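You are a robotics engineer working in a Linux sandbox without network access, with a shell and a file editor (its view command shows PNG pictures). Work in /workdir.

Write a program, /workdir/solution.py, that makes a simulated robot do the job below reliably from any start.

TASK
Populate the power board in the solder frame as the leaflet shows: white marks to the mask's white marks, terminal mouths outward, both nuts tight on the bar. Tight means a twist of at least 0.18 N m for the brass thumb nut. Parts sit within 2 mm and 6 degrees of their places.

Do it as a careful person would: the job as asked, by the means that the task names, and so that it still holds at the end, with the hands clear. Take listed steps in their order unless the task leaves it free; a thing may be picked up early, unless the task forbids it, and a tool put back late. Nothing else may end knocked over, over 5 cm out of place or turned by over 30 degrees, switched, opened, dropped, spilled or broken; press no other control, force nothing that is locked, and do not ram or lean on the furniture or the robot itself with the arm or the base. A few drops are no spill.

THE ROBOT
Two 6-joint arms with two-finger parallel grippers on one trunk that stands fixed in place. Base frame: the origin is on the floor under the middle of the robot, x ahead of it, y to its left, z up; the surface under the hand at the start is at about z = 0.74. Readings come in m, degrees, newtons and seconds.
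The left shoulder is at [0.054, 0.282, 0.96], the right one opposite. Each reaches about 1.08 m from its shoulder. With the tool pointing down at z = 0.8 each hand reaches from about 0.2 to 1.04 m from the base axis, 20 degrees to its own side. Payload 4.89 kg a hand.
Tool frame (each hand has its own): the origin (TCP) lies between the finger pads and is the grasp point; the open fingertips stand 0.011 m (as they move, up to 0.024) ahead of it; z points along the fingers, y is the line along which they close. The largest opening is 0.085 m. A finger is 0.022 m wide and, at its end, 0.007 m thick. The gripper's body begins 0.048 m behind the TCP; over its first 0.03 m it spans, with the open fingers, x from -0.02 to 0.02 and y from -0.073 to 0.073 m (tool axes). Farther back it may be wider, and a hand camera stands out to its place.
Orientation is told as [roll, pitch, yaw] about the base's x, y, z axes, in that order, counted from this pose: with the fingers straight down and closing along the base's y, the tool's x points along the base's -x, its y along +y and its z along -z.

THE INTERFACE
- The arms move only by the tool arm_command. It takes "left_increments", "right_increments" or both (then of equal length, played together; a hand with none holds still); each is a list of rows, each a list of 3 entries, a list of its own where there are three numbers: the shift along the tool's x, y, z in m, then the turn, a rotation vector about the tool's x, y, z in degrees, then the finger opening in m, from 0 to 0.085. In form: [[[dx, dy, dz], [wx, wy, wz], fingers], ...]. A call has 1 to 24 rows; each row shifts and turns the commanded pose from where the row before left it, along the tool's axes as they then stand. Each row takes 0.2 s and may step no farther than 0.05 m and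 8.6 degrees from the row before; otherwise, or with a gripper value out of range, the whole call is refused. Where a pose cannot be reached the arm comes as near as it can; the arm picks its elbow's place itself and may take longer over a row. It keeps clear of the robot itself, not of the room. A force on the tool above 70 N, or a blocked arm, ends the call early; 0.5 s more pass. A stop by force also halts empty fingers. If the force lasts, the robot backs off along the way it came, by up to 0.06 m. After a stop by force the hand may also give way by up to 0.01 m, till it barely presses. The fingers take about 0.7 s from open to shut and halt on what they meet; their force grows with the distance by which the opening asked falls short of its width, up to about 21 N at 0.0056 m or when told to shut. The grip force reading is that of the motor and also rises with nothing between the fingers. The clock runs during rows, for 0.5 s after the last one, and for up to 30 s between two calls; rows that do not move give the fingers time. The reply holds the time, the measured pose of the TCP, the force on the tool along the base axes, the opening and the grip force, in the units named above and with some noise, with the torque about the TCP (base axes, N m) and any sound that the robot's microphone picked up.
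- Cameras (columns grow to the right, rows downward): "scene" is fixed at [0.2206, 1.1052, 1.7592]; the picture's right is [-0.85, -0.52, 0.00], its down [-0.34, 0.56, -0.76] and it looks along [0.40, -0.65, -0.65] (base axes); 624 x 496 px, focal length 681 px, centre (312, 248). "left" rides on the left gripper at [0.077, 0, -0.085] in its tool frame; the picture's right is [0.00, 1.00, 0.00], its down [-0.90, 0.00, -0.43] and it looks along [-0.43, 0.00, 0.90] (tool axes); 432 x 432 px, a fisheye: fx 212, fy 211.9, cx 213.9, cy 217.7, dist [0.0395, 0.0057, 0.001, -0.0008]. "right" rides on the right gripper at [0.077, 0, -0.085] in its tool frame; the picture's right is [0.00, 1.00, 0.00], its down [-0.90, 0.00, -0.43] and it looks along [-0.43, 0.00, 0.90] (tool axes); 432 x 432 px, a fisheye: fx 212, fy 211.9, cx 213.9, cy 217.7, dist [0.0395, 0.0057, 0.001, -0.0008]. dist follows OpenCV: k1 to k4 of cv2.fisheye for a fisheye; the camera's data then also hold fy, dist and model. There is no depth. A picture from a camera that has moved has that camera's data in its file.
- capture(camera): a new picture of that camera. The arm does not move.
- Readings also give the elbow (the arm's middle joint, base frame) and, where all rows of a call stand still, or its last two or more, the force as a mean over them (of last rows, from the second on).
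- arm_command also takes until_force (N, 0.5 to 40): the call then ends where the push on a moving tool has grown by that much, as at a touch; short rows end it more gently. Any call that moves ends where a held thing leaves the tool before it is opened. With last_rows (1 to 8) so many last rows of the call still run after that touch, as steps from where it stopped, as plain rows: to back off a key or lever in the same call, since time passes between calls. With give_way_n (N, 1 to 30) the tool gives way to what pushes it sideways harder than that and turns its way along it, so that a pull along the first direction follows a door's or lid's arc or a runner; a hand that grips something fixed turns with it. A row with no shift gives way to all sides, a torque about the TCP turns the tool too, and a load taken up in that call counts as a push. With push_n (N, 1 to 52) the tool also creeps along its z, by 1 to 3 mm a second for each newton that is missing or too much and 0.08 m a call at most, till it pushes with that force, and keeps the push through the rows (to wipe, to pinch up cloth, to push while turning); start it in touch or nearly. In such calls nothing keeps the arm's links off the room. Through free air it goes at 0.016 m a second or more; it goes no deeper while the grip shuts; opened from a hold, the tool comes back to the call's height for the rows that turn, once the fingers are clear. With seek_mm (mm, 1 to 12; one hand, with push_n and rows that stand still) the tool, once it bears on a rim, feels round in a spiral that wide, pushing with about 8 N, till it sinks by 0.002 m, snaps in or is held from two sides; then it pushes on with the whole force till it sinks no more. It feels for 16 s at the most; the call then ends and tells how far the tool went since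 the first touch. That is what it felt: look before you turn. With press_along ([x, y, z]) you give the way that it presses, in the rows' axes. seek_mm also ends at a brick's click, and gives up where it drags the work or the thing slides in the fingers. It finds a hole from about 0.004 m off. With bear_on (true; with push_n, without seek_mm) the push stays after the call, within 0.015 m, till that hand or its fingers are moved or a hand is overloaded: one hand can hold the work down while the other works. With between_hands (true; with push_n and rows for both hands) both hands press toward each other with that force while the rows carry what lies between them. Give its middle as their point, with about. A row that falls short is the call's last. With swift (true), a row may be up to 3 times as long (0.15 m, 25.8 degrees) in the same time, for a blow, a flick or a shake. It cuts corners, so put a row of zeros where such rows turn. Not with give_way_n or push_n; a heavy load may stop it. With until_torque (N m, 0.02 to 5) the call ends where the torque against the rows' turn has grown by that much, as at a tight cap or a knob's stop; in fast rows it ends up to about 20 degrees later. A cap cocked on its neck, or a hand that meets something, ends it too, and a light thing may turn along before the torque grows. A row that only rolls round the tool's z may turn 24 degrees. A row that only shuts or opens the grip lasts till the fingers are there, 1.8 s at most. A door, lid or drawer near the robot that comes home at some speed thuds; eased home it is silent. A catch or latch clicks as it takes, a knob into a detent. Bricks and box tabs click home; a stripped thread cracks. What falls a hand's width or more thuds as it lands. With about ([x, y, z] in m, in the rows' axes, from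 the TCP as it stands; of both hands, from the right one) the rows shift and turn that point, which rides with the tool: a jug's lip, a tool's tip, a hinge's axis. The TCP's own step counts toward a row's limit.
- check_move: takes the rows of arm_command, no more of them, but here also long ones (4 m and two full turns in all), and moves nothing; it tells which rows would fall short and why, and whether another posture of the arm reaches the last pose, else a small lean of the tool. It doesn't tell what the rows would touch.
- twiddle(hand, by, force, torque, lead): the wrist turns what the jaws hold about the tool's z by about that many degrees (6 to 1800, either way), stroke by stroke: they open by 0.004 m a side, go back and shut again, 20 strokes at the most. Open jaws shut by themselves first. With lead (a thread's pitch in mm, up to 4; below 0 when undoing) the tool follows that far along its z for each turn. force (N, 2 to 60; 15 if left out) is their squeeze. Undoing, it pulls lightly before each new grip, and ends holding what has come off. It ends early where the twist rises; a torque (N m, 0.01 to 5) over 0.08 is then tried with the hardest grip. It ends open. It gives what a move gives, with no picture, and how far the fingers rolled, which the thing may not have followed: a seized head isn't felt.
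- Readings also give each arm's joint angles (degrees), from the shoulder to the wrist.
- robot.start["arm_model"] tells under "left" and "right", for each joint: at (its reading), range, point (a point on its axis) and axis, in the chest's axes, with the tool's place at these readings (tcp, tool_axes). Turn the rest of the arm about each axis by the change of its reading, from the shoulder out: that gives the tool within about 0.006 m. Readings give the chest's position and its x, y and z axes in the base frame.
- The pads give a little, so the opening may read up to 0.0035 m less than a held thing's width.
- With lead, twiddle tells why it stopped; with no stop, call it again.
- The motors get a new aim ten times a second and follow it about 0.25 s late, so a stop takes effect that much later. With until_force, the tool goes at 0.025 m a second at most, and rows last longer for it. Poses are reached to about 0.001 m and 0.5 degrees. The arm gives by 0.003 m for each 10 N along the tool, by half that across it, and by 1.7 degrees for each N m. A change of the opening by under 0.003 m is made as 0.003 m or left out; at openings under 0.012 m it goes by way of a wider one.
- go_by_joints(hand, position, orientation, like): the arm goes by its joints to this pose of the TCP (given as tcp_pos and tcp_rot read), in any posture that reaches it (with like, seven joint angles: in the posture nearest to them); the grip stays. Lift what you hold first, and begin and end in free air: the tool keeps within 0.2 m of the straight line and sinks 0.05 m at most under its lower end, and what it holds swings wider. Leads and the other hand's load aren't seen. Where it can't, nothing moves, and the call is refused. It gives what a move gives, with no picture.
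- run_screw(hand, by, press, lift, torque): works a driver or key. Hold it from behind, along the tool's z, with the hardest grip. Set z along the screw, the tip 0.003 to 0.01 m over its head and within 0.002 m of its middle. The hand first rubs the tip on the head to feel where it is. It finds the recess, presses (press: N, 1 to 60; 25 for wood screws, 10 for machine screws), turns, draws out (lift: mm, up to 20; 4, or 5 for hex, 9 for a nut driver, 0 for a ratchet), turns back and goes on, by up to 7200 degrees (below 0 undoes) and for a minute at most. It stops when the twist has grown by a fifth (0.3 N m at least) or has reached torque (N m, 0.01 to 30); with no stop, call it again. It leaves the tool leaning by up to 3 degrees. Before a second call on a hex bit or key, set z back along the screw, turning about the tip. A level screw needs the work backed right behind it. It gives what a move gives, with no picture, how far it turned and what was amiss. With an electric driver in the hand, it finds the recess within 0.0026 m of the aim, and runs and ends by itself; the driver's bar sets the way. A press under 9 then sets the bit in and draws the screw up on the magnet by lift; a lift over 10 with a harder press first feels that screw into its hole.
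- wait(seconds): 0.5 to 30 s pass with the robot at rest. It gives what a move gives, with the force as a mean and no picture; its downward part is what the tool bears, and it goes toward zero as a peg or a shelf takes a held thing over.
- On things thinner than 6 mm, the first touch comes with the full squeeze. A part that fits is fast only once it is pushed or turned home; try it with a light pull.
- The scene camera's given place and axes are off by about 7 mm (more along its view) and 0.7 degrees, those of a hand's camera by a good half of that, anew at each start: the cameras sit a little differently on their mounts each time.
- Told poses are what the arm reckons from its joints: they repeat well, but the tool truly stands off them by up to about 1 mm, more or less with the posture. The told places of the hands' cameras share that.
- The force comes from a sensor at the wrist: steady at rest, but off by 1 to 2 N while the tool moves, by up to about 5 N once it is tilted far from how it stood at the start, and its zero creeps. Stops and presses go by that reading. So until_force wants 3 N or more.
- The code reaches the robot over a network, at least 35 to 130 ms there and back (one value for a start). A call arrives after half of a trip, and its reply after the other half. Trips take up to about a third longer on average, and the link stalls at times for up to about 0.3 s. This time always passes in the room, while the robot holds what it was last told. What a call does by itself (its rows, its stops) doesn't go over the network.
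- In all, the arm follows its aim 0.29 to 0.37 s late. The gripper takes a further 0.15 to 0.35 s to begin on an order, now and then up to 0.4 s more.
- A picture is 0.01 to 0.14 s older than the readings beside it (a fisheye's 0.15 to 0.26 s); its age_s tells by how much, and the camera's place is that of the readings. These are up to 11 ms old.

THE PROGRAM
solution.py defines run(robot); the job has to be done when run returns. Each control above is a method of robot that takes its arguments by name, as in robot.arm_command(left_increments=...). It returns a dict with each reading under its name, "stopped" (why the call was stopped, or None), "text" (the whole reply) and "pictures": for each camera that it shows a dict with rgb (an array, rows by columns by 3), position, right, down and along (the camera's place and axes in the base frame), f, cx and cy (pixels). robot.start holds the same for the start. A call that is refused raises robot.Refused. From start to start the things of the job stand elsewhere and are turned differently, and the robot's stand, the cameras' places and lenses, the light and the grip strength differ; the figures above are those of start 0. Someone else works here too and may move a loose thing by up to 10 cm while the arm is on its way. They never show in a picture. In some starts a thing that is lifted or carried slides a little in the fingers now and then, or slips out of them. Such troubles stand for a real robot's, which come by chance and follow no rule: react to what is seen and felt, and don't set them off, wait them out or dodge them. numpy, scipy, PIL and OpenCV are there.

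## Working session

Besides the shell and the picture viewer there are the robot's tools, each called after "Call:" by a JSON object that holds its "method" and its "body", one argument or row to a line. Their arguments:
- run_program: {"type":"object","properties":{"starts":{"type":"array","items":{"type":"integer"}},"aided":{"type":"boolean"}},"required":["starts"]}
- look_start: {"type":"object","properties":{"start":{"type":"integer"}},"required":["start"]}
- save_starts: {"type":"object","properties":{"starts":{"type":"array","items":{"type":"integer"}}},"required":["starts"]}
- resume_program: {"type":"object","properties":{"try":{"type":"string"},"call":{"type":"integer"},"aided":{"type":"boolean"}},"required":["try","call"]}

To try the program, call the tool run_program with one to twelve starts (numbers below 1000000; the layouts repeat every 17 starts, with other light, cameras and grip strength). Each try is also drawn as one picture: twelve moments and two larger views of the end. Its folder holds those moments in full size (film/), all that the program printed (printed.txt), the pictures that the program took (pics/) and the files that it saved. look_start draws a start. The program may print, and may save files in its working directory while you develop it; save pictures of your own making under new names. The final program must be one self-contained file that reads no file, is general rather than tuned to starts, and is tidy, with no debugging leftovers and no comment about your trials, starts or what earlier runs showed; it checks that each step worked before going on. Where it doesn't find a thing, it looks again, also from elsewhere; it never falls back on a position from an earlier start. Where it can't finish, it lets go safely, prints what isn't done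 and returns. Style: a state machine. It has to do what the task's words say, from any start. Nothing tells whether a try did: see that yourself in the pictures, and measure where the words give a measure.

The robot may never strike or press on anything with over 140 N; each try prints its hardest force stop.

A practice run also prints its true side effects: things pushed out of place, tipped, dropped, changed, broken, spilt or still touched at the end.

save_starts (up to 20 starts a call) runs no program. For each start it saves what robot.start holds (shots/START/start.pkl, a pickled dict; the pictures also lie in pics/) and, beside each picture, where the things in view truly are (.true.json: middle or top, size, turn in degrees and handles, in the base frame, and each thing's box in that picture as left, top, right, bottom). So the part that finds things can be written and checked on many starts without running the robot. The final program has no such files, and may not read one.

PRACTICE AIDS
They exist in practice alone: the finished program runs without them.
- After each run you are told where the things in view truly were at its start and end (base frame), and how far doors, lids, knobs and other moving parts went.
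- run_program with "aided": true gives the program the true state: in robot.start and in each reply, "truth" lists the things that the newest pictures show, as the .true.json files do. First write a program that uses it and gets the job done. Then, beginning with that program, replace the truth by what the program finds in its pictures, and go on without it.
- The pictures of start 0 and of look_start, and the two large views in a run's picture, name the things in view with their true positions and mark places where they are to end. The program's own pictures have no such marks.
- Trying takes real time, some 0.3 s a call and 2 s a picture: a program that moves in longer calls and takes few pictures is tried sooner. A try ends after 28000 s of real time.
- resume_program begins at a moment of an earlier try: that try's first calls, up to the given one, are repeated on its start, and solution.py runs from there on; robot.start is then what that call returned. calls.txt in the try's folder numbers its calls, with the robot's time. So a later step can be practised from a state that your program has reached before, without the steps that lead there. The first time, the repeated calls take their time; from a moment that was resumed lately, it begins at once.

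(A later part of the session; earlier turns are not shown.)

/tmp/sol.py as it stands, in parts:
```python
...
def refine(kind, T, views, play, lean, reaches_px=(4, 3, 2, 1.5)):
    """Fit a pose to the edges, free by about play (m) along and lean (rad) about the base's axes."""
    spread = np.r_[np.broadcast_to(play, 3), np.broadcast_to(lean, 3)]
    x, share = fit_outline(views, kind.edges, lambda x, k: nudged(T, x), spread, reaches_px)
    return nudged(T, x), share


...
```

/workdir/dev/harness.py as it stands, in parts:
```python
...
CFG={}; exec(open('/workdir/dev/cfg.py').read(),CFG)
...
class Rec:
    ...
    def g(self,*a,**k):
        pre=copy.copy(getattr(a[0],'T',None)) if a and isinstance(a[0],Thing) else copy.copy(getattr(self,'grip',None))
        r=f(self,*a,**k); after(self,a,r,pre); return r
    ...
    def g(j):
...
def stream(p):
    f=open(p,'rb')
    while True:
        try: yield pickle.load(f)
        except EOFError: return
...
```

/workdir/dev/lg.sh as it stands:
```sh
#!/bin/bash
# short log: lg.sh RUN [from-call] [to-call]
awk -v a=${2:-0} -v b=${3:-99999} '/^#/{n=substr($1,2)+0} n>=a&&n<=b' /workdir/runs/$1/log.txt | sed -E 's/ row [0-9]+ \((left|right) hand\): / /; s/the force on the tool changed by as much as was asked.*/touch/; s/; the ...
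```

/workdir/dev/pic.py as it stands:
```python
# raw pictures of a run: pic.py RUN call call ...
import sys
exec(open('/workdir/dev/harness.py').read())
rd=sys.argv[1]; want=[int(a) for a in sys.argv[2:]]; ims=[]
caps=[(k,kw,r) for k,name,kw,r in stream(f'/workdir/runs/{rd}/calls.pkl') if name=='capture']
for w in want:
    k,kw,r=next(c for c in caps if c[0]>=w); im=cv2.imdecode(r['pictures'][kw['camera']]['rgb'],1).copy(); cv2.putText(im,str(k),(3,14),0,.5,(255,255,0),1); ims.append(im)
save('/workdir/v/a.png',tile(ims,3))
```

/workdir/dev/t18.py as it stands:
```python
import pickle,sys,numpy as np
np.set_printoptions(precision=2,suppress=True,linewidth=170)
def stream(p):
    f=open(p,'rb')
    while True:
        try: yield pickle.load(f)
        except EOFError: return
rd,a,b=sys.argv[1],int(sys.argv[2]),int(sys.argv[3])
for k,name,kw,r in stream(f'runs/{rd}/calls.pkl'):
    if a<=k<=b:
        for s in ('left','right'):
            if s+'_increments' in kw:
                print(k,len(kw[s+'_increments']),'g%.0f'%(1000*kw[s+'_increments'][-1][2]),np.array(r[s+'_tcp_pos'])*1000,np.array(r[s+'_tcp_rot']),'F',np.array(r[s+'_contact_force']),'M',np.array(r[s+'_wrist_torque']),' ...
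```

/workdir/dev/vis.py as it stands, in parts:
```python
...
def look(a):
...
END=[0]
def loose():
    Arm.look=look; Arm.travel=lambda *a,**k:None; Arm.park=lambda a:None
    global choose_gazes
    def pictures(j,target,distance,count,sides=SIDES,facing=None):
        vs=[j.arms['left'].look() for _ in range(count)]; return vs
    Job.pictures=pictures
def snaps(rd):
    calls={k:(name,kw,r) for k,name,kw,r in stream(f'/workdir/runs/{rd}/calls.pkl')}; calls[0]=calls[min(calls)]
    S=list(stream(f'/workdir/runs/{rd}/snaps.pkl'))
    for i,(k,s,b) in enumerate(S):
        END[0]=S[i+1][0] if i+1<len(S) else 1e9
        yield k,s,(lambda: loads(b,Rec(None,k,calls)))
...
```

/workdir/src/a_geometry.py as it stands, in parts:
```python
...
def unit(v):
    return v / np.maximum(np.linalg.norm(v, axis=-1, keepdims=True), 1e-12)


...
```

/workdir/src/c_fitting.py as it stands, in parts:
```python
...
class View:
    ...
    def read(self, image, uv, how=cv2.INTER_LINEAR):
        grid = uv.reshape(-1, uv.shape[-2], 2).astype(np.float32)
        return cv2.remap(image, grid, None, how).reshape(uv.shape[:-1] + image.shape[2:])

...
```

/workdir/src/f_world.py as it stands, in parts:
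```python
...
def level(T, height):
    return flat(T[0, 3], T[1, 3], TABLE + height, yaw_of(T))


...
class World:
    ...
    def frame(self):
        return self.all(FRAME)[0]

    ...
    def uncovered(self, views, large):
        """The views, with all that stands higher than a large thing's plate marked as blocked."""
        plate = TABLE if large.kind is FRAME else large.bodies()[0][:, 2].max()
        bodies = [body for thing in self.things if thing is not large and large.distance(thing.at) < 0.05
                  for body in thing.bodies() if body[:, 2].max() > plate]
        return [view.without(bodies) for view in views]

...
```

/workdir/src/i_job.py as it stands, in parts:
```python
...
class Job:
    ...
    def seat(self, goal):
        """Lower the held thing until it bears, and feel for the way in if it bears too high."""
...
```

```bash
cd /workdir; sh dev/lg.sh 034_start16 180 234 | grep -v "identify\|fit_large"; echo; sh dev/lg.sh 034_start16 400 450 | grep -v "identify\|fit_large"; echo;  sh dev/lg.sh 034_start9 360 407 | grep -v "identify\|fit_large"
```

```text
#180 t431 HAND_OVER big
 fit_grip right 2 share 0.88 move [-0. -0. -0.] [4.8 -0.1 -1.3] off [-0.1 -1.3 -1.4] gap 24.9
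 feel short -0.0 3.5
 shut True gap 24.9 width 25.0 F [-0.2 -0.9 -0.3]
 fit_grip left 2 share 0.77 move [-0.2 -0. -0.1] [-0.5 -0.1 -1.9] off [0.2 1.8 1.3] gap 24.9
#195 t459 PUT_IN big
 fit_grip left 1 share 0.63 move [-0.2 0. -0.1] [-0.3 -0.1 -1.] gap 24.9
 feel short 6.5
 feel short 6.5 8.0
 feel short 4.9
 feel short 5.5
 feel short 6.7
 feel short 5.0
 feel short 4.9
 feel short 5.1
 #214 left {'push_n': 8, 'seek_mm': 3} F[1.2, 0.7, 0.4] it sank and bears again, or is held from two sides
 seat False off [0.1 -1.5 3.6] F [1.2 0.7 0.4] tilt 15
#215 t497 INSPECT big
 fit_grip left 2 share 0.78 move [-0.2 -0.5 -0.5] [0.5 2.7 -0.2] off [-0.3 1. 0.7] gap 24.9
#223 t516 PUT_IN big
 fit_grip left 1 share 0.66 move [0. 0. -0.] [-0. 0. 0.] gap 24.9
 feel short 1.5
 seat True off [0.6 -0.2 0.] F [0. -0.7 1.6] tilt 17
#229 t528 CHECK big
 sits 3 0.8mm 0.7deg [-0.3 -0.6 0.2] [-0.4 -0.7 0.3] s0.34
 TRUE large black [-0.3 -0.8 -2.3] yaw-goal 1.7 tilt 0

#403 t882 HAND_OVER purple
 fit_grip right 2 share 0.82 move [-0.1 -0. -0.1] [13.5 -0.1 -3.6] off [-0.1 -0.1 0.2] gap 17.9
 feel short -0.1 3.5
 shut True gap 17.9 width 18.0 F [1.4 -1.3 0.4]
 fit_grip left 2 share 0.97 move [-0.2 -0.1 -0.1] [-1. -3. 3.9] off [0.8 0.4 -0.4] gap 17.9
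#417 t908 PUT_IN purple
 fit_grip left 1 share 0.70 move [0. 0. 0.] [-1.3 -0. 3.8] gap 17.9
 feel short 8.1
 feel short 7.6 8.0
 #424 left {'push_n': 8, 'seek_mm': 3} F[-1.7, 0.3, 0.3] it sank and bears again, or is held from two sides
 seat False off [2.3 0.1 4.9] F [-1.7 0.3 0.3] tilt 19
#425 t934 INSPECT purple
 fit_grip left 2 share 0.85 move [-0.1 -0. -0.1] [5.3 -0.1 -16.1] off [0.3 -0.4 0.2] gap 17.9
#433 t954 PUT_IN purple
 fit_grip left 1 share 0.71 move [-1. 0.2 0.1] [-1.4 -3.3 2.7] gap 17.9
 feel short 7.6
 feel short 7.2 8.0
 feel short 6.4
 feel short 6.2
 feel short 2.1
 seat True off [1.3 0.1 0.6] F [-0.3 0.1 1.3] tilt 22
#446 t974 CHECK purple
 sits 3 0.2mm 1.6deg [1.2 -0.1 1.1] [-0. 0.2 0.7] s0.52
 TRUE purple [-0.3 -0.7 -1.9] yaw-goal 1.9 tilt 0

#363 t823 HAND_OVER film
 fit_grip right 2 share 1.00 move [-1.9 0. 2.6] [-0.1 3.4 -0.2] off [-0. -0.1 1.1] gap 26.7
 feel short 0.1 3.5
 shut True gap 26.7 width 27.0 F [-1.5 0.8 -0.6]
 fit_grip left 2 share 0.96 move [0.1 0. 0.1] [0. -0. -0.] off [1.1 0.4 -1.] gap 26.7
#377 t846 PUT_IN film
 fit_grip left 1 share 0.96 move [0. -0. 0.] [0. -0. -0.] gap 26.7
 feel short 10.2
 feel short 9.9 8.0
 #383 left {'push_n': 8, 'seek_mm': 3} F[-0.7, 0.9, 1.2] it sank and bears again, or is held from two sides
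 #384 left {'push_n': 8, 'seek_mm': 3} F[-1.8, 0.2, 1.3] it sank and bears again, or is held from two sides
 seat False off [1.5 2.3 2.3] F [-1.8 0.2 1.3] tilt 0
#385 t866 INSPECT film
 fit_grip left 2 share 0.83 move [-0. 0. 0.1] [0. -0.2 0.] off [0.3 -1. -1.4] gap 26.7
#393 t885 PUT_IN film
 fit_grip left 1 share 0.84 move [0. -0. 0.] [0. 0. -0.] gap 26.7
 feel short 9.9
 feel short 9.6 8.0
 #399 left {'push_n': 8, 'seek_mm': 3} F[0.6, 0.3, 0.6] it sank and bears again, or is held from two sides
 seat True off [-2. 2.5 2.] F [0.6 0.3 0.6] tilt 1
#401 t904 CHECK film
 sits 1 0.4mm 1.0deg [0.2 -1. 0.] [-0.4 -0. -1.1] s0.29
 TRUE red film [0. 1.2 -4.4] yaw-goal 0.3 tilt 0
 sits 3 0.2mm 0.9deg [-0.6 -0.6 0.1] [-0.2 0.1 -0.2] s0.47
 TRUE red film [-0.1 1.2 -4.1] yaw-goal 0.4 tilt 0
```

```bash
cd /workdir; sh dev/lg.sh 034_start9 377 407 | grep  "fit_large\|^#"; python3 dev/t18.py 034_start9 378 401 | cut -c1-170; python3 dev/pic.py 034_start9 379 388 391 395 402
```

```text
#377 t846 PUT_IN film
 fit_large mask 1 0.89 [-0.2 0.3 2.5] yaw 0.16
#385 t866 INSPECT film
#393 t885 PUT_IN film
 fit_large mask 1 0.87 [0.6 0.4 2.6] yaw -0.08
#401 t904 CHECK film
 fit_large mask 1 0.79 [-0.7 0.2 2.4] yaw 0.03
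 fit_large mask 3 0.80 [0.1 -0. 2.1] yaw -0.07
378 9 g0 [859.5 134.  851.1] [ -0.1   0.1 -75.7] F [-0.9  0.2 -0.1] M [-0.02 -0.15  0.05] 26.7 
380 1 g0 [859.6 133.8 846.2] [ -0.1   0.  -75.2] F [-1.1  0.3  0.5] M [-0.03 -0.18  0.04] 26.7 
381 17 g0 [859.3 134.6 796.7] [ -0.1   0.1 -75.2] F [-0.4  0.7  0.5] M [-0.01 -0.1   0.05] 26.7 S
382 7 g0 [859.1 134.6 796.4] [ -0.1   0.1 -75.2] F [-0.7  1.   1. ] M [ 0.03 -0.1   0.04] 26.7 S
383 3 g0 [859.2 135.4 790.3] [  0.2   0.  -75.3] F [-0.7  0.9  1.2] M [-0.04 -0.16  0.04] 26.7 S
384 3 g0 [860.5 136.5 790.3] [ -0.4  -0.2 -75.5] F [-1.8  0.2  1.3] M [-0.07 -0.1   0.04] 26.7 S
385 6 g0 [861.  137.  851.8] [ -0.4  -0.2 -75.5] F [-0.7  0.5 -1.2] M [-0.06 -0.11  0.02] 26.7 
387 13 g0 [686.1  13.7 848.5] [-44.5  18.6 -21.9] F [ 0.8  0.  -1.2] M [-0.06  0.21  0.11] 26.7 
389 19 g85 [580.  -65.7 913.7] [-47.5  -1.9 138.5] F [ 1.4  2.5 -0.3] M [-0.21  0.12 -0.04] 85.2 
390 4 g85 [619.7 -21.7 860. ] [-47.4  -1.8 138.5] F [ 0.8  2.6 -0.2] M [-0.24  0.08 -0.11] 85.2 
392 6 g85 [581.  -66.2 914. ] [-47.4  -1.8 138.4] F [1.4 3.9 0.3] M [-0.41  0.17 -0.17] 85.2 
393 19 g85 [ 549.8 -479.8 1001.4] [-0.1 -0.3  0. ] F [1.  0.4 0.5] M [-0.07  0.16 -0.02] 85.2 
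394 13 g0 [859.  133.9 852.1] [ -0.1   0.2 -75.2] F [-1.   0.5 -0.2] M [-0.05 -0.17  0.03] 26.7 
396 1 g0 [859.8 134.7 845.5] [ -0.2   0.2 -75.7] F [-1.1  0.3 -0.2] M [-0.04 -0.17  0.04] 26.7 
397 17 g0 [860.1 134.9 796.5] [  0.2   0.4 -75.2] F [-0.6  0.9  0.7] M [-0.02 -0.08  0.04] 26.7 S
398 6 g0 [859.8 135.  796.2] [ -0.1   0.2 -75.2] F [-2.5  1.4  1.9] M [-0.03 -0.18  0.04] 26.7 S
399 3 g0 [857.7 137.  790.2] [  0.8  -1.  -75.3] F [0.6 0.3 0.6] M [-0.05 -0.14 -0.01] 26.7 S
400 2 g31 [857.7 137.  790.1] [  0.8  -0.9 -75.3] F [-0.8  0.5 -0.2] M [-0.07 -0.13  0.03] 30.9 
401 6 g31 [857.7 137.  836.1] [  0.8  -0.9 -75.3] F [-0.7  0.2 -0.5] M [-0.02 -0.12  0.03] 30.9 
```

View /workdir/v/a.png

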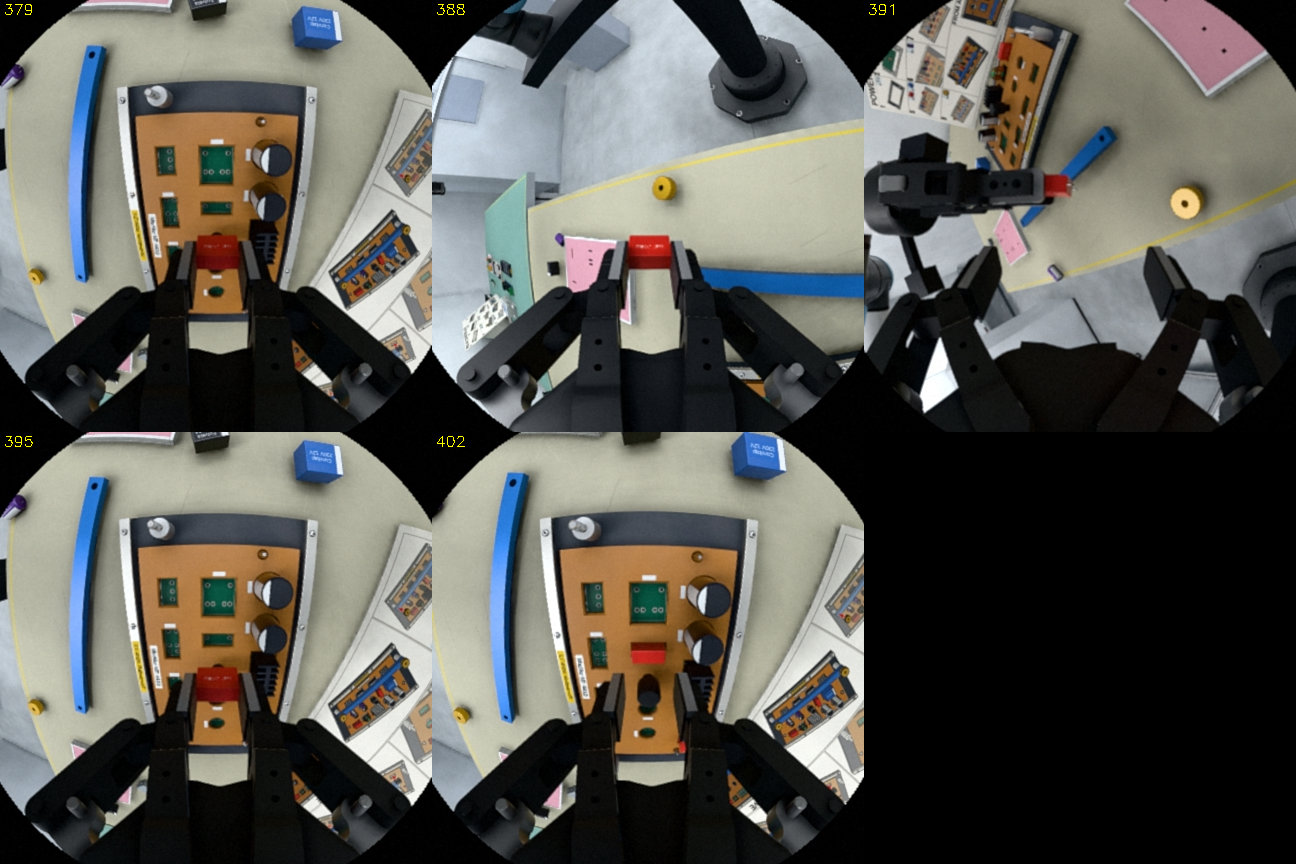

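```bash
cd /workdir; cat > dev/t32.py <<'E'
# lateral bias of the single-view mask fit at put_in
import sys,re
exec(open('/workdir/dev/vis.py').read().split("if __name__")[0])
loose(); CFG['CROPS']=False; R=[]
for rd in sys.argv[1:]:
    calls={k:(name,kw,r) for k,name,kw,r in stream(f'/workdir/runs/{rd}/calls.pkl')}
    S=[(k,s,get()) for k,s,get in snaps(rd) if s in('put_in','check')]; END[0]=1e9; rows=[]
    for (k,s,j),(k2,s2,_) in zip(S,S[1:]):
        if s!='put_in' or s2!='check' or j.thing.kind not in PARTS or j.thing.kind is NUT: continue
        tr=next(calls[n][2]['truth'] for n in range(k2+1,k2+9) if calls[n][0]=='capture')
        v=j.arm.look(); w=j.world; mask=w.all(MASK)[0]; g=w.frame.T@j.goal
        t=min(tr,key=lambda t:np.linalg.norm(np.array(t['centre'])[:2]-g[:2,3])); t=np.array(t['centre'])
        d=unit((v.eye-g[:3,3])*[1,1,0]); e=np.cross(Z,d); row=[]
        for sz in (0.0005,0.00001):
            T,share=refine(MASK,level(mask.T,mask.seat[2,3]),w.uncovered([v],mask),(.002,.002,sz),(.003,.003,.03))
            p=(T@inv(mask.seat)@j.goal)[:3,3]; row+=[(p-t)@d*1000,(p-t)@e*1000,(T[2,3]-TABLE-mask.seat[2,3])*1000,share]
        rows.append(row+[j.arm.side=='left'])
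    rows=np.array(rows); R.append(rows)
    for s in (1,0):
        r=rows[rows[:,-1]==s]
        if len(r): _print(rd,'LR'[1-s],len(r),r.mean(0)[:8].round(2),r.std(0)[[0,1,4,5]].round(2))
R=np.vstack(R); _print(R.mean(0).round(2),R.std(0).round(2))
E
python3 dev/t32.py 034_start{12,13,14,15,16,9} 023_start{8,10,11}
```

```text
034_start12 L 6 [-0.37  0.18  0.85  0.9  -0.58  0.22  0.    0.86] [0.56 0.44 0.58 0.46]
034_start12 R 6 [-0.54 -0.23  1.27  0.91 -0.86 -0.28  0.    0.73] [0.25 0.6  0.3  0.33]
034_start13 L 6 [-0.21  0.14  0.33  0.86 -0.25  0.14  0.    0.84] [0.21 0.59 0.22 0.6 ]
034_start13 R 6 [ 0.63 -0.11  1.07  0.86  0.44 -0.35  0.    0.74] [0.43 0.79 0.42 0.84]
034_start14 L 9 [-0.31  0.52  0.77  0.88 -0.36  0.56  0.    0.82] [0.67 0.57 0.68 0.56]
034_start14 R 3 [ 0.26 -0.16  0.13  0.87  0.21 -0.18  0.    0.87] [0.43 0.09 0.47 0.1 ]
034_start15 L 5 [ 0.14  0.87  0.85  0.79 -0.04  1.09  0.    0.72] [1.15 0.46 1.32 0.43]
034_start15 R 6 [ 0.21  0.49  1.36  0.83 -0.22  0.57  0.    0.68] [0.72 0.49 0.71 0.84]
034_start16 L 6 [0.57 0.18 1.32 0.77 0.05 0.72 0.   0.67] [0.37 0.39 0.33 0.68]
034_start16 R 6 [ 0.27 -0.04  0.53  0.89  0.2  -0.05  0.    0.86] [0.72 0.25 0.77 0.23]
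034_start9 L 10 [-0.09  0.24  2.01  0.85 -0.36  0.44  0.    0.59] [0.77 0.54 1.06 0.83]
034_start9 R 2 [-0.43 -0.21  1.03  0.81 -0.91  0.43  0.    0.73] [0.07 0.25 0.43 0.41]
023_start8 L 6 [0.18 0.09 0.46 0.89 0.11 0.13 0.   0.89] [0.78 0.42 0.78 0.43]
023_start8 R 7 [ 0.08  0.28  1.28  0.87 -0.04  0.08  0.    0.7 ] [1.34 0.58 1.53 0.32]
023_start10 L 9 [0.29 0.13 0.6  0.85 0.2  0.14 0.   0.82] [0.75 0.58 0.74 0.63]
023_start10 R 3 [-0.25 -0.26  0.66  0.89 -0.48 -0.31  0.    0.86] [0.46 0.25 0.44 0.28]
023_start11 L 12 [-0.11  0.37  1.03  0.86 -0.12  0.4   0.    0.75] [0.7  0.47 0.67 0.57]
023_start11 R 1 [0.13 0.77 1.6  0.87 0.65 0.89 0.   0.74] [0. 0. 0. 0.]
[ 0.02  0.21  0.98  0.86 -0.14  0.26  0.    0.76  0.63] [0.78 0.58 0.57 0.07 0.85 0.68 0.   0.11 0.48]
```

```bash
cd /workdir; sh dev/lg.sh 034_start15 324 362 | grep -v "identify\|fit_large"; echo; sh dev/lg.sh 034_start16 93 140 | grep -v "fit_large"; echo;  sh dev/lg.sh 034_start9 120 165 | grep -v "identify\|fit_large"
```

```text
#324 t753 LOOK film
 plan right tilt 1 w [27.] merit [1.23] spot None
#333 t774 PICK film
 confirm True [0.2 -0.7 -0.2]
 feel short -0.5
 shut True gap 26.8 width 27.0 F [0.1 -1.1 0.2]
 fit_grip right 1 share 1.00 move [0.1 -0. 1.2] [-0.1 2.8 0.2] gap 26.8
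#340 t788 HAND_OVER film
 fit_grip right 2 share 0.56 move [0. -0. 0.1] [-0. 0.2 0.] off [0.1 0.2 -0.1] gap 26.8
 feel short 0.1 3.5
 shut True gap 12.0 width 12.0 F [0.1 1.4 1.9]
 fit_grip left 2 share 0.93 move [0.8 0.2 0.7] [-0.2 -0.4 0.1] off [0. 0.8 -0.4] gap 12.0
#355 t815 SET_DOWN film
#355 t815 PUT_ASIDE film
 fit_grip left 1 share 0.87 move [0. -0. 0.] [0. 0. -0.] gap 12.0
 feel short 2.8 3.0
#361 t830 LOOK film

#93 t218 LOOK choke
 identify black [688. -196.] choke@[688. -196. 767.] z[-0. 0. 1.] x[0.33 -0.94 0.] m1.44 s9.0
 plan left tilt 30 w [10.] merit [1.49] spot None
#102 t250 PICK choke
 confirm True [-0.4 -0.7 -0.2]
 feel short -0.3
 shut True gap 9.5 width 10.0 F [0. -0.6 -0.1]
#107 t260 DRAW_OUT choke
 feel short 6.3
#121 t293 INSPECT choke
 fit_grip left 2 share 0.61 move [-0. 0.3 -2.5] [-0.7 0.3 0.3] off [0.6 0. -0.2] gap 9.2
#129 t312 SET_DOWN choke
#129 t312 PUT_ASIDE choke
 fit_grip left 1 share 0.78 move [-1. -0.3 2.1] [0.1 -6.1 -0.2] gap 9.2
 feel short 3.3 3.0
#135 t326 LOOK choke
 identify black [626. 20.] choke@[625. 20. 760.] z[0. 0. 1.] x[-1. 0.02 0.] m1.46 s9.0

#120 t313 LOOK big
 plan right tilt 21 w [25.] merit [1.24] spot None
#129 t342 PICK big
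 confirm True [0.2 1.9 -0.2]
 feel short 0.3
 shut True gap 24.9 width 25.0 F [0. 1.3 0.]
 fit_grip right 1 share 1.00 move [-0.9 0.1 0.5] [-0.1 0.8 -0.2] gap 24.9
#137 t357 HAND_OVER big
 fit_grip right 2 share 0.77 move [0. 0. -0.] [-7.7 0. 2.2] off [-0.4 -1.4 0.7] gap 24.9
 feel short -0.5 3.5
 shut True gap 24.9 width 25.0 F [1.6 -0.7 -0.7]
 fit_grip left 2 share 0.88 move [-0.1 -0.5 -0.7] [-0.1 0.7 6.] off [-0.3 0.4 -0.9] gap 24.9
#151 t382 PUT_IN big
 fit_grip left 1 share 0.80 move [-0. 0.3 1.1] [-0.1 -2.9 15.] gap 24.9
#153 t388 SET_DOWN big
#153 t388 PUT_ASIDE big
 fit_grip left 1 share 0.93 move [0. -0. -0.] [0. 0.1 0.] gap 24.9
 feel short 4.2 3.0
#159 t403 LOOK big
```

```bash
cd /workdir; cat src/h_grips.py
```

```text
# ---------------------------------------------------------------- choosing grips

NO_WAY = -99.0
PICK_PLAY, PLACE_PLAY, NUT_OPENING = 5 * MM, 2.5 * MM, 34 * MM


@lru_cache
def gripper_points(width, play):
    """Points on the edges of a gripper that stands open by play around a thing of this width."""
    points = []
    for k, piece in enumerate(gripper_pieces(width + play)):
        faces = ConvexHull(piece).simplices
        for a, b in {tuple(sorted(pair)) for pair in np.vstack([faces[:, :2], faces[:, 1:], faces[:, ::2]])}:
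            if k < 2 and min(piece[a, 2], piece[b, 2]) < piece[:, 2].max() and np.any(piece[a, :2] != piece[b, :2]):
                continue
            step = 0.0025 if k < 4 else 0.008 if k < 11 else 0.02
            points.append(np.linspace(piece[a], piece[b], int(np.linalg.norm(piece[a] - piece[b]) / step) + 2))
    points = np.vstack(points) + (tip_reach(width) - tip_reach(width + play)) * Z
    return points[np.unique(np.round(points / (1.2 * MM)), axis=0, return_index=True)[1]]


@lru_cache
def gripper_boxes(width):
    """Middles and half sizes of boxes that hold the gripper as it comes, shuts, opens and leaves."""
    boxes = []
    for k, (shut, wide) in enumerate(zip(gripper_pieces(width), gripper_pieces(width + 8 * MM))):
        both, margin = np.vstack([shut, wide, wide - 0.025 * Z]), (0.7 if k < 4 else 3) * MM
        boxes.append([(both.max(0) + both.min(0)) / 2, np.ptp(both, axis=0) / 2 + margin])
    return np.array(boxes, np.float32).transpose(1, 0, 2)


def grippers_clear(steps, width, other_width, count=None, spare=0.0):
    """For a stack of poses of one gripper in the frame of another: do their first pieces stay apart?"""
    def parted(R, t, mine, theirs):
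        centres, sizes = theirs[0] @ R.transpose(0, 2, 1) + t[:, None], theirs[1] @ abs(R).transpose(0, 2, 1)
        return (abs(centres[:, None] - mine[0][:, None]) > sizes[:, None] + mine[1][:, None] + spare).any(3)

    a, b = gripper_boxes(width)[:, :count], gripper_boxes(other_width)[:, :count]
    R, t = steps[:, :3, :3].astype(np.float32), steps[:, :3, 3].astype(np.float32)
    back = parted(R.transpose(0, 2, 1), -np.einsum("nij,ni->nj", R, t), b, a)
    return (parted(R, t, a, b) | back.transpose(0, 2, 1)).all((1, 2))


class Grips:
    """Ways to hold a thing: tool poses in its frame, the width between the pads, and how firm the hold is.

    With rake, the tool stands that far off the thing's middle, and the shutting fingers draw the thing in.
    """

    def __init__(self, tools, widths, merits, rake=0.0):
        self.tools, self.widths, self.merits, self.rake = np.array(tools), np.array(widths), np.array(merits), rake

    def __getitem__(self, chosen):
        return Grips(self.tools[chosen], self.widths[chosen], self.merits[chosen], self.rake)

    def raking(self, rake):
        return Grips(np.concatenate([self.tools @ shift(0, way * rake, 0) for way in (1, -1)]),
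                     np.tile(self.widths, 2), np.tile(self.merits, 2), rake)


def contact_patch(solid, closing, up):
    """Points of the face that a pad bears on, moved to the solid's middle plane."""
    across, depth = np.cross(up, closing), solid @ closing
    face = solid[depth > depth.max() - 0.45 * MM] @ np.array([across, up]).T
    grid = block(np.arange(-24, 24.1), np.arange(-23.5, 40), [0])[:, :2] * MM + [face[:, 0].mean(), 0]
    grid = grid[inside(face, grid, 0.2 * MM)]
    return grid[:, :1] * across + grid[:, 1:] * up + (depth.max() + depth.min()) / 2 * closing


def pad_depth(points, tools, width):
    """For a stack of tool poses: how far within the pads' outline these points lie."""
    p = np.einsum("npi,nij->npj", points - tools[:, None, :3, 3], tools[:, :3, :3])
    behind = tip_reach(width) - p[..., 2]
    return np.minimum.reduce([11 * MM - abs(p[..., 0]), behind, 37 * MM - behind])


def hold_merit(patch, tools, width):
    """For a stack of tool poses: how well the pads hold this patch against turning and pushing."""
    depth = pad_depth(patch, tools, width)
    weight = (depth > MM) + 1e-9
    middle = weight @ patch / weight.sum(1)[:, None]
    spread = np.sqrt(np.sum(weight * np.sum((patch - middle[:, None]) ** 2, 2), 1) / weight.sum(1))
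    lever = np.linalg.norm((middle - patch.mean(0))[:, :2], axis=1)
    merit = np.minimum(spread / (4.5 * MM), 1) + 0.5 * np.minimum(depth.max(1) / (8 * MM), 1) - lever / (25 * MM)
    return np.where((depth.max(1) > 3.5 * MM) & (spread > 1.8 * MM), merit, NO_WAY)


@lru_cache
def grips_of(kind, endwise):
    """The grips on a kind's sides, or those on its top and its leads."""
    tools, widths, merits, up = [], [], [], Y if endwise else Z
    tilts = range(-180, 180, 15) if kind in PARTS else range(-50, 51, 10)
    for closing, solid in kind.ends if endwise else kind.faces:
        width, patch = round(float(np.ptp(solid @ closing)), 4), contact_patch(solid, closing, up)
        width = next((known for known in set(widths) if abs(known - width) < 0.5 * MM), width)
        poses = []
        for tilt in tilts:
            T = axes(closing, -up, patch.mean(0)) @ turn(Y, tilt)
            first = put(inv(T), patch)[:, 2].min() - 0.5 * MM - tip_reach(width)
            poses += [T @ shift(aside * MM, 0, first + depth * MM)
                      for aside in range(-16, 17, 4) for depth in (5, 7.5, 10, 13, 16, 20, 25)]
        poses = np.array(poses)
        merit = hold_merit(patch, poses, width)
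        if endwise:
            leads = np.array([[x, y, 0] for x, y in kind.leads]) * MM * (not kind.round)
            merit[pad_depth(leads, poses, width).max(1) < 2.5 * MM] = NO_WAY
        poses, merit = poses[merit > 0], merit[merit > 0]
        poses, merit = np.concatenate([poses, poses @ turn(Z, 180)]), np.tile(merit, 2)
        for other in kind.solids:
            if not inside(other, patch.mean(0)[None])[0]:
                corners = np.vstack(gripper_pieces(width)) if kind in LARGE else gripper_points(width, 0.0)[::2]
                points = corners @ poses[:, :3, :3].transpose(0, 2, 1) + poses[:, None, :3, 3]
                clear = (points[..., 2].min(1) > other[:, 2].max() + 3 * MM if kind in LARGE
                         else ~inside(other, points, 0.2 * MM).any(1))
                poses, merit = poses[clear], merit[clear]
        tools, widths, merits = tools + list(poses), widths + [width] * len(poses), merits + list(merit)
    if kind.borders:
        tools = np.array(tools)
        stripe_shows = np.clip(1.5 * unit(tools[:, :2, :3] @ LENS)[:, 0], -1, 0) * (tools[:, 2, 2] < -0.55)
        merits = merits - 0.3 * stripe_shows - 0.15
    return Grips(tools, widths, merits)


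def grips_for(thing, endwise=False):
    """The grips of its kind; on a round thing that lies, so turned that some of them close level."""
    grips, up = grips_of(thing.kind, endwise), thing.T[2, :3]
    if not thing.kind.borders or abs(up[2]) > 0.9:
        return grips
    return Grips(turn(Z, np.degrees(np.arctan2(up[1], up[0]))) @ grips.tools, grips.widths, grips.merits)


def last_resorts(thing):
    """Sets of grips for a part that no plain grip can take: by its ends, and raking it in."""
    sides, ends = grips_for(thing), [grips_for(thing, True)] if thing.kind.ends else []
    return ends + [grips.raking(rake * MM) for rake in (10, 19) for grips in [sides] + ends]


def ease(side, tools):
    """For a stack of tool poses: up to 0 the more easily the arm takes them, NO_WAY if it cannot."""
    q = posture(side, tools)
    value = (np.minimum(q["spare"] / 0.03, 1) - 1) * 0.25 - (q["roll"] / 166) ** 4 * 0.2 - (q["swing"] / 72) ** 4 * 0.3
    return np.where(reaches(side, tools), value, NO_WAY)


def rate(side, T, grips, relief, play, enough):
    """How good each grip is for taking or leaving a thing at pose T; enough is the room that would do."""
    tools = T @ grips.tools
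    tilt = np.degrees(np.arccos(np.clip(-tools[:, 2, 2], -1, 1)))
    value = np.full(len(tools), NO_WAY)
    k = np.flatnonzero(tilt < 56)
    value[k] = (grips.merits[k] - 0.8 * (tilt[k] / 45) ** 2 - 0.6 * abs(tools[k, 2, 1]) * (T[2, 2] < 0.9)
                + np.minimum(ease(side, tools[k]), ease(side, raised(tools[k], 0.03))))
    for width in np.unique(grips.widths):
        points = gripper_points(width, play)
        for sample in (points[points[:, 2] > points[:, 2].max() - MM], points[::7], points) if relief else ():
            k = np.flatnonzero((value > NO_WAY / 2) & (grips.widths == width))
            room = np.concatenate([relief.room(tools[part], sample) for part in np.array_split(k, len(k) // 800 + 1)])
            value[k] += np.where(room > 0, (np.minimum(room / enough, 1) - 1) * (sample is points), NO_WAY)
    return value


def rate_pick(side, thing, grips, relief):
    """How good each grip is for taking a thing. Over a tray, the other hand must be able to hold that down."""
    value = np.min([rate(side, thing.T, grips, relief, PICK_PLAY + more, 4 * MM)
                    for more in {0.0, grips.rake, 2 * grips.rake}], 0)
    if relief.world.tray_of(thing):
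        tools = thing.T @ grips.tools
        value[tools[:, 1, 2] * (1 if side == "left" else -1) > 0.2] = NO_WAY
        pin = plan_pin(relief.world, other_side(side), thing, tools[np.argmax(value)], grips.widths[np.argmax(value)])
        value += 4 * min(pin[1] - 0.5, 0) if pin else NO_WAY
    return value


def rate_place(side, goals, grips, relief, sink=1.2 * MM, play=PLACE_PLAY):
    """For each grip, the value of the best of these equally good goals, and which that is.

    sink and play are what is kept in hand for a grip that turns out deeper or wider than it was meant.
    """
    values = np.array([rate(side, raised(goal, -sink), grips, relief, play, 2 * MM) for goal in goals])
    return values.max(0), values.argmax(0)


def meeting(left, right, station):
    """Given both tools' poses in a held thing's frame: its easiest pose over the station, or None."""
    down, across = unit(left[:3, 2] + right[:3, 2]), unit(right[:3, 2] - left[:3, 2])
    poses = np.array([turn(Z, a) @ turn(Y, b) @ turn(X, c) @ axes(Y, -Z) @ inv(axes(across, down))
                      for a in (0, 20, -20, 40, -40) for b in (0, 20, -20, 40, -40) for c in (0, 15, -15)])
    corners = np.vstack([put(tool, np.vstack(gripper_pieces(0.04))) for tool in (left, right)])
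    poses[:, :3, 3] = station
    poses[:, 2, 3] = SAFE - (poses[:, 2, :3] @ corners.T).min(1)
    value = -0.003 * np.array([angle_between(poses[0], T) for T in poses]) - 3 * (poses[:, 2, 3] - SAFE)
    for side, tool in zip(SIDES, (left, right)):
        value += np.minimum(ease(side, poses @ tool), ease(side, poses @ tool @ shift(0, 0, -0.09)))
    return poses[np.argmax(value)] if value.max() > NO_WAY / 2 else None


def spread_sample(values, count):
    """Indices of usable values: all of the best ones, and ever fewer of the rest."""
    order = np.argsort(-values)[:np.sum(values > NO_WAY / 2)]
    return order[np.unique((np.linspace(0, 1, count) ** 2 * (len(order) - 1)).astype(int))] if len(order) else order


def best_handover(side, giving, give_values, taking, take_values, station, spare=0.0):
    """The best pair of grips for passing a thing from this side's hand to the other: (value, give, take, pose)."""
    givers = spread_sample(give_values, 260)
    takers = spread_sample(take_values, 260 if len(givers) > 20 else 3000)
    a, b = (index.ravel() for index in np.meshgrid(givers, takers))
    facing = np.sum(giving.tools[a, :3, 2] * taking.tools[b, :3, 2], 1)
    value = give_values[a] + take_values[b] - 0.4 * facing ** 2
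    order = np.argsort(-value)
    order = order[(facing[order] < 0.58) & (facing[order] > -0.72)]
    tries = 0
    for chunk in np.array_split(order, len(order) // 1500 + 1):
        steps = np.linalg.inv(giving.tools[a[chunk]]) @ taking.tools[b[chunk]]
        widths = np.c_[giving.widths[a[chunk]], taking.widths[b[chunk]]]
        clear = np.ones(len(chunk), bool)
        for pair in np.unique(widths, axis=0):
            for count in (4, None):
                k = clear & (widths == pair).all(1)
                clear[k] = grippers_clear(steps[k], *pair, count, spare)
        for k in chunk[clear]:
            tools = [giving.tools[a[k]], taking.tools[b[k]]]
            T, tries = meeting(*(tools if side == "left" else tools[::-1]), station), tries + 1
            if T is not None:
                return value[k], a[k], b[k], T
            if tries > 60:
                return None
    return None


def other_side(side):
    return SIDES[side == "left"]


def plan_carry(world, thing, grips, goals, station=None, sink=1.2 * MM):
    """The best first grip for bringing a thing to one of the goals: (value, side, grip), or None.

    With a station, the thing may be passed from hand to hand there.
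    """
    here, there = Relief(world, thing.at, thing), Relief(world, goals[0][:3, 3], thing)
    picks = {side: rate_pick(side, thing, grips, here) for side in SIDES}
    places = {side: rate_place(side, goals, grips, there, sink)[0] for side in SIDES}
    plans = []
    for side in SIDES:
        direct = picks[side] + places[side]
        plans.append((direct.max(), side, np.argmax(direct)))
        if station is not None:
            pair = best_handover(side, grips, picks[side], grips, places[other_side(side)], station, MM)
            plans += [(pair[0] - 0.7, side, pair[1])] if pair else []
    value, side, k = max(plans)
    return (value, side, grips[[k]]) if value > NO_WAY / 2 else None


def open_space(world, skip):
    """A chart of how far each cell is from the table's edge and from the things on it."""
    free = world.table.astype(np.uint8)
    for thing in world.things:
        if thing not in skip:
            paint(free, thing.T, thing.kind.corners, 0)
    return cv2.distanceTransform(free, cv2.DIST_L2, 5) * CHART_STEP


def middle_ground(points):
    """Up to 0 the better both arms reach these points from above."""
    return -sum(np.maximum(np.linalg.norm(points[..., :2] - HIP[:2] * [1, s], axis=-1) - 0.84, 0) for s in (1, -1)) * 6


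def choose_station(world):
    """A place that both arms reach and where a part that slips lands on the table, off the frame."""
    points = chart_points(0.0)
    space = open_space(world, [thing for thing in world.things if thing.kind is not FRAME])
    value = np.minimum(space, 0.09) * 12 + middle_ground(points) - 2.5 * abs(points[..., 1]) - (points[..., 0] < 0.64)
    return points[np.unravel_index(np.argmax(value), CHART_SHAPE)]


def resting_spots(world, kind, lie, skip, count=1200):
    """Poses, turned from lie about the upright, at which a thing lies free; and how good each is."""
    small, space = kind in PARTS, open_space(world, skip)
    corners = put(pose(lie[:3, :3]), kind.corners)
    rim = along_loop(corners[hull_order(corners[:, :2])] * [1, 1, 0], 0.008)[0]
    cells = chart_points(0.0)[::5, ::5][space[::5, ::5] > 0.008]
    liking = middle_ground(cells) * (1 if small else 0.2) - np.linalg.norm((cells - lie[:3, 3])[:, :2], axis=1)
    turns = np.array([turn(Z, yaw) for yaw in range(0, 360, 30 if small else 15)])
    room = np.array([space[chart_cells(cells[:, None] + put(T, np.vstack([rim, rim * 0.7, rim * 0.35])))].min(1)
                     for T in turns])
    k, cell = np.nonzero(room > 0.005)
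    values = np.minimum(room[k, cell] / (0.03 if small else 0.015), 1) + liking[cell]
    best = np.argsort(-values)[:count * 3:3]
    poses = turns[k[best]] @ lie
    poses[:, :3, 3] = cells[cell[best]] - corners[:, 2].min() * Z
    return poses, values[best]


def best_reach(side, poses, grips, values):
    """For a stack of poses of a thing: the best value that this arm gets there with one of these grips."""
    k = spread_sample(values, 40)
    tools = poses[:, None] @ grips.tools[k]
    return np.max(values[k] + ease(side, tools), 1, initial=NO_WAY)


def plan_shift(world, thing, grips, goals, station):
    """A free spot to put a thing down first, from which it can be brought to a goal: (spot, plan), or None."""
    here = Relief(world, thing.at, thing)
    picks = {side: rate_pick(side, thing, grips, here) for side in SIDES}
    if max(values.max() for values in picks.values()) < NO_WAY / 2:
        return None
    poses, values = resting_spots(world, thing.kind, thing.T, [thing] * (thing.kind in LARGE))
    values = values + np.maximum(*(best_reach(side, poses, grips, picks[side]) for side in SIDES))
    if goals and thing.kind in LARGE:
        there = Relief(world, goals[0][:3, 3], thing)
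        ends = {side: rate_place(side, goals, grips, there)[0] for side in SIDES}
        values = values + np.maximum(*(best_reach(side, poses, grips, ends[side]) for side in SIDES))
    was, tried = thing.T, []
    for spot in poses[np.argsort(-values)[:np.sum(values > NO_WAY / 2)]]:
        if len(tried) < 6 and all(apart(spot, T) > 0.03 or angle_between(spot, T) > 40 for T in tried):
            tried.append(spot)
            plan, thing.T = plan_carry(world, thing, grips, [spot], sink=-MM), spot
            onward = plan and (not goals or plan_carry(world, thing, grips_for(thing), goals, station))
            thing.T = was
            if onward:
                return spot, plan
    return None


def plan_pin(world, side, thing, tool, width):
    """How this side's shut fingers hold down the tray of a part that the other hand's tool draws out:
    (tool pose, the share of its push that holds against the pull), or None."""
    tray = world.tray_of(thing)
    half = FOAM.corners.max(0)
    spots = block(*(np.linspace(-1, 1, n) * (size - 0.012) for n, size in zip((14, 9), half)), [half[2]])
    part = put(inv(tray.T), thing.at)
    levers = np.min([(half[:2] + way * spots[:, :2]) / np.maximum(half[:2] + way * part[:2], MM) for way in (1, -1)], (0, 2))
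    hands = np.array([turn(Z, yaw) @ turn(Y, tilt) @ pose(HAND_DOWN) @ turn(Z, roll) @ shift(0, 0, -tip_reach(0.0))
                      for yaw in range(0, 360, 20) for tilt in (20, 35, 50) for roll in (0, 90, 180, 270)])
    tools = np.array([shift(spot) for spot in put(tray.T, spots)])[:, None] @ hands
    wrists = [posture(arm, T)["centre"] for arm, T in ((side, tools), (other_side(side), tool))]
    apart_y = (wrists[0] - wrists[1])[..., 1] * (1 if side == "left" else -1)
    value = (np.log(np.minimum(levers, 0.7))[:, None] + 0.6 * tools[..., 2, 2] ** 2 + np.where(apart_y > 0.2, 0, NO_WAY)
             + np.minimum(ease(side, tools), ease(side, tools @ shift(0, 0, -0.08)))).ravel()
    best = np.argsort(-value)[:np.sum(value > NO_WAY / 2)]
    relief = Relief(world, tray.at, tray)
    for chunk in np.array_split(best, len(best) // 300 + 1):
        poses = tools.reshape(-1, 4, 4)[chunk]
        free = relief.room(poses, gripper_points(0.0, 0.0)) > 3 * MM
        for lift in (0.0, 0.03):
            free &= grippers_clear(inv(raised(tool, lift)) @ poses, width, 0.0, None, 0.008)
        if free.any():
            return poses[free][0], levers[chunk[free][0] // len(hands)]
    return None


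def plan_stroke(world, side, nut):
    """The longest run of tool poses, 10 degrees apart, in which this arm can turn a nut clockwise on its stud."""
    relief, best = Relief(world, nut.at, nut), []
    for tilt in (0, 10, -10, 20, -20, 30, -30):
        grip = axes(Y, -Z) @ turn(Y, tilt) @ shift(0, 0, 3.5 * MM - tip_reach(0.025))
        tools = np.array([flat(*nut.at, yaw_of(nut.T) - yaw) @ grip for yaw in range(0, 720, 10)])
        usable = reaches(side, raised(tools, -THREAD)) & reaches(side, raised(tools, 0.015))
        usable &= relief.room(raised(tools, -THREAD), gripper_points(0.025, NUT_OPENING - 0.025)) > 0
        roll, run = posture(side, tools)["roll"], []
        for k, T in enumerate(tools):
            run = run + [T] if usable[k] and (abs(roll[k] - roll[k - 1]) < 90 if run else k % 3 == 0) else []
            best = run if len(run) > len(best) + 3 * (tilt != 0) else best
    return np.array(best[:(len(best) - 1) // 3 * 3 + 1])


def choose_gazes(world, side, target, distance, count, facing=0 * Z):
    """Tool poses that show a point from well spread sides, in the order of the wrist's roll; and their worth."""
    choices = np.array(list(product(range(-180, 180, 20), (-25, -10, 5, 20, 32, 44), distance * np.array([1, 1.2, 1.5]),
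                                    (-0.75, 0, 0.75))))
    tools = np.array([gaze(target, *choice) for choice in choices])
    points, rays = gripper_points(WIDEST, 0.0)[::3], unit(tools[:, :3, :3] @ LENS + tools[:, :3, 3] - target)
    value = (ease(side, tools) - abs(np.degrees(np.arccos(rays[:, 2])) - 38) / 45
             - 1.2 * (choices[:, 2] / distance - 1) - 0.4 * abs(choices[:, 3]))
    low = (tools[:, 2, :3] @ points.T).min(1) + tools[:, 2, 3]
    value[(low < LOW) | (world.leaflet_room(points @ tools[:, :3, :3].transpose(0, 2, 1)
                                            + tools[:, None, :3, 3]).min(1) < 0.012)] = NO_WAY
    tops = world.heights([thing for thing in world.things if thing.kind in LARGE or thing.distance(target) > 0])
    sights = (target + block((-0.007, 0.007), (-0.007, 0.007), [0])[:, None, None]
              + rays[:, None] * np.arange(0.012, 0.08, 0.004)[:, None])
    value += 3 * rays @ facing - 2 * (tops[chart_cells(sights)] > sights[..., 2] - TABLE).any(2).mean(0)
    chosen, spread, worth = [], np.ones(len(tools)), 0.0
    while len(chosen) < count and value.max() > NO_WAY / 2:
        chosen.append(np.argmax(value + 2.2 * spread))
        worth += 3 + value[chosen[-1]] + 2.2 * spread[chosen[-1]]
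        spread = np.minimum(spread, np.linalg.norm(rays - rays[chosen[-1]], axis=1) * (count / 3.3))
        value[chosen[-1]] = NO_WAY
    return sorted(tools[chosen], key=lambda T: posture(side, T)["roll"]), worth
```

```bash
cd /workdir; grep -h "Setback" runs/0{12,20,21,23,24,25,34}*/log.txt | sort | uniq -c | sort -rn | head -20; grep -l "slipped" runs/*/log.txt; grep -H "confirm False" runs/0{20,21,23,24,25,34}*/log.txt | cut -d: -f1 | uniq -c; grep -H -i "thud\|sound" runs/*/log.txt | head | cut -c1-200; cat runs/034_start13/printed.txt | tail -5; ls runs/034_start13
```

```text
     13 Setback in state put_aside: the spot is not free
      7 Setback in state put_in: the arm fell short
      2 Setback in state draw_out: the arm fell short
      1 Setback in state put_in: the board slipped out
      1 Setback in state put_aside: the large capacitor slipped out
      1 Setback in state find_frame: the bar slipped out
runs/021_start0/log.txt
runs/021_start4/log.txt
runs/023_start4/log.txt
      2 runs/021_start2/log.txt
      1 runs/021_start5/log.txt
      1 runs/023_start7/log.txt
      1 runs/034_start13/log.txt
      1 runs/034_start15/log.txt
runs/019_start0/log.txt:    #601 left {} F[2.9, -6.6, -4.0]  ['heard: thud, thud']
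runs/023_start11/log.txt:    #420 right {} F[1.3, 1.6, -0.5]  ['heard: thud']
left [] setbacks 0 {'look_again': 1, 'hand_over': 9, 'inspect': 1, 'straighten': 1} real 3121 cpu 315
calls.pkl
calls.txt
crops.pkl
film
film.png
log.txt
pics
printed.txt
snaps.pkl
solution.pygrep: runs/012*/log.txt: No such file or directory
```

```bash
cd /workdir; for r in 021_start0 021_start4 023_start4; do echo == $r; n=$(grep -n "slipped" runs/$r/log.txt | head -1 | cut -d: -f1); sed -n "$((n-14)),$((n+16))p" runs/$r/log.txt | sed -E 's/ +/ /g' | grep -v "identify.*None\|until_force" | cut -c1-130; done
```

```text
== 021_start0
#754 t1630 PICK bar
 confirm True [-0.2 -0.7 -0.5]
 feel short 0.2
 shut True gap 16.4 width 16.0 F [ 0. -0.9 -1.3]
 fit_grip left 1 share 0.94 move [-0.1 0. 0. ] [-0. -0.2 -0. ] off [0. 0. 0.] gap 16.4
#762 t1668 CARRY bar
#762 t1668 PUT_IN bar
 fit_grip left 1 share 0.84 move [-0.5 -0.4 -0.2] [ 0.2 -0.2 -0.2] off [0. 0. 0.] gap 16.4
 fit_large mask 1 0.71 [-2.5 0.7 -0.1] yaw 0.26
 feel short 25.4
 seat False off [-0.2 -0.5 23.9] F [-0.1 -2.5 -1.7] tilt 21
#768 t1680 FIND_FRAME bar
 #769 left {} F[0.6, -1.9, -0.6] row 3 (left hand): the held thing left the tool; the commanded pose is now the measured one 
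Setback in state find_frame: the bar slipped out
#769 t1682 FIND_DROPPED bar
 fit_large bar 3 0.41 [0. 0. 0.] yaw 0.00
#776 t1695 CHOOSE bar
#776 t1695 LOOK bar
 fit_large bar 3 0.17 [0. 0. 0.] yaw 0.00
#782 t1708 CHOOSE bar
#782 t1708 SURVEY bar
 fit_large mask 4 0.58 [ 0.9 -0.1 0.9] yaw -0.14
 fit_large foam 4 0.67 [ 0.3 -0.2 0.8] yaw -3.12
 fit_large foam 3 0.62 [-2.1 -1.2 1.8] yaw -4.06
== 021_start4
 sits 1 0.7mm 2.4deg [0.2 2.2 0.8] [ 0.5 -0. 0.4] s9.00
#120 t281 CHOOSE large capacitor
#120 t281 LOOK large capacitor
 identify black [1020. 342.] large capacitor@[1022. 343. 752.] z[0.33 0.94 0. ] x[-0.94 0.33 -0.05] m1.72 s0.4
#133 t310 PLAN large capacitor
 plan left tilt 15 w [25.] merit [1.29] spot [760. 0. 752.6]
#133 t310 PICK large capacitor
 confirm True [ 0.3 -0.1 -0.4]
 feel short 0.1
 shut True gap 25.2 width 25.0 F [0.1 0. 0.3]
 fit_grip left 1 share 1.00 move [-0.4 -0.1 -0.9] [ 0. 1.2 -0.1] off [0. 0. 0.] gap 25.2
#141 t332 CARRY large capacitor
#141 t332 PUT_ASIDE large capacitor
 #142 left {} F[1.1, 0.2, 0.1] row 4 (left hand): the held thing left the tool; the commanded pose is now the measured one 
Setback in state put_aside: the large capacitor slipped out
#142 t333 FIND_DROPPED large capacitor
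 identify black [904. 162.] relay@[894. 147. 775.] z[-0.48 0.74 -0.47] x[ 0.12 -0.47 -0.88] m1.05 s0.0
#149 t349 CHOOSE large capacitor
#149 t349 LOOK large capacitor
 identify black [ 688. -158.] large capacitor@[ 676. -157. 752.] z[-0.39 0.92 0.01] x[ 0.6 0.26 -0.75] m1.32 s0.3
#166 t402 PLAN large capacitor
== 023_start4
 board@[969. 483. 741.] z[-0. -0. 1.] x[ 0.26 -0.96 -0. ] m1.00 s0.0
#51 t88 CHOOSE board
#51 t88 LOOK board
 fit_large board 3 0.83 [-0.8 0.1 0.6] yaw 0.04
#57 t129 PLAN board
 plan left tilt 10 w [34.] merit [1.47] spot None
#57 t129 PICK board
 confirm True [0.3 0.1 0.2]
 feel short 0.0
 shut True gap 33.8 width 34.0 F [ 0.1 0.5 -0.3]
 fit_grip left 1 share 0.83 move [-0.2 0.1 0.1] [-0. -0.1 0.1] off [0. 0. 0.] gap 33.8
#64 t144 CARRY board
#64 t144 PUT_IN board
 #65 left {} F[-0.1, -0.4, -0.1] row 12 (left hand): the held thing left the tool; the commanded pose is now the measured one 
Setback in state put_in: the board slipped out
#65 t147 FIND_DROPPED board
 fit_large board 3 0.31 [0. 0. 0.] yaw 0.00
 fit_large board 3 0.22 [0. 0. 0.] yaw 0.00
 fit_large board 3 0.42 [0. 0. 0.] yaw 0.00
 fit_large board 3 0.51 [-3.1 -1. -0.4] yaw 2.73
 fit_large board 3 0.33 [0. 0. 0.] yaw 0.00
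 fit_large board 3 0.45 [0. 0. 0.] yaw 0.00
 fit_large board 3 0.26 [0. 0. 0.] yaw 0.00
 fit_large board 3 0.27 [0. 0. 0.] yaw 0.00
 fit_large board 3 0.22 [0. 0. 0.] yaw 0.00
 fit_large board 3 0.21 [0. 0. 0.] yaw 0.00
#72 t159 CHOOSE board
#72 t159 LOOK board
 fit_large board 3 0.73 [-0.2 -0.3 0.4] yaw -0.24
```

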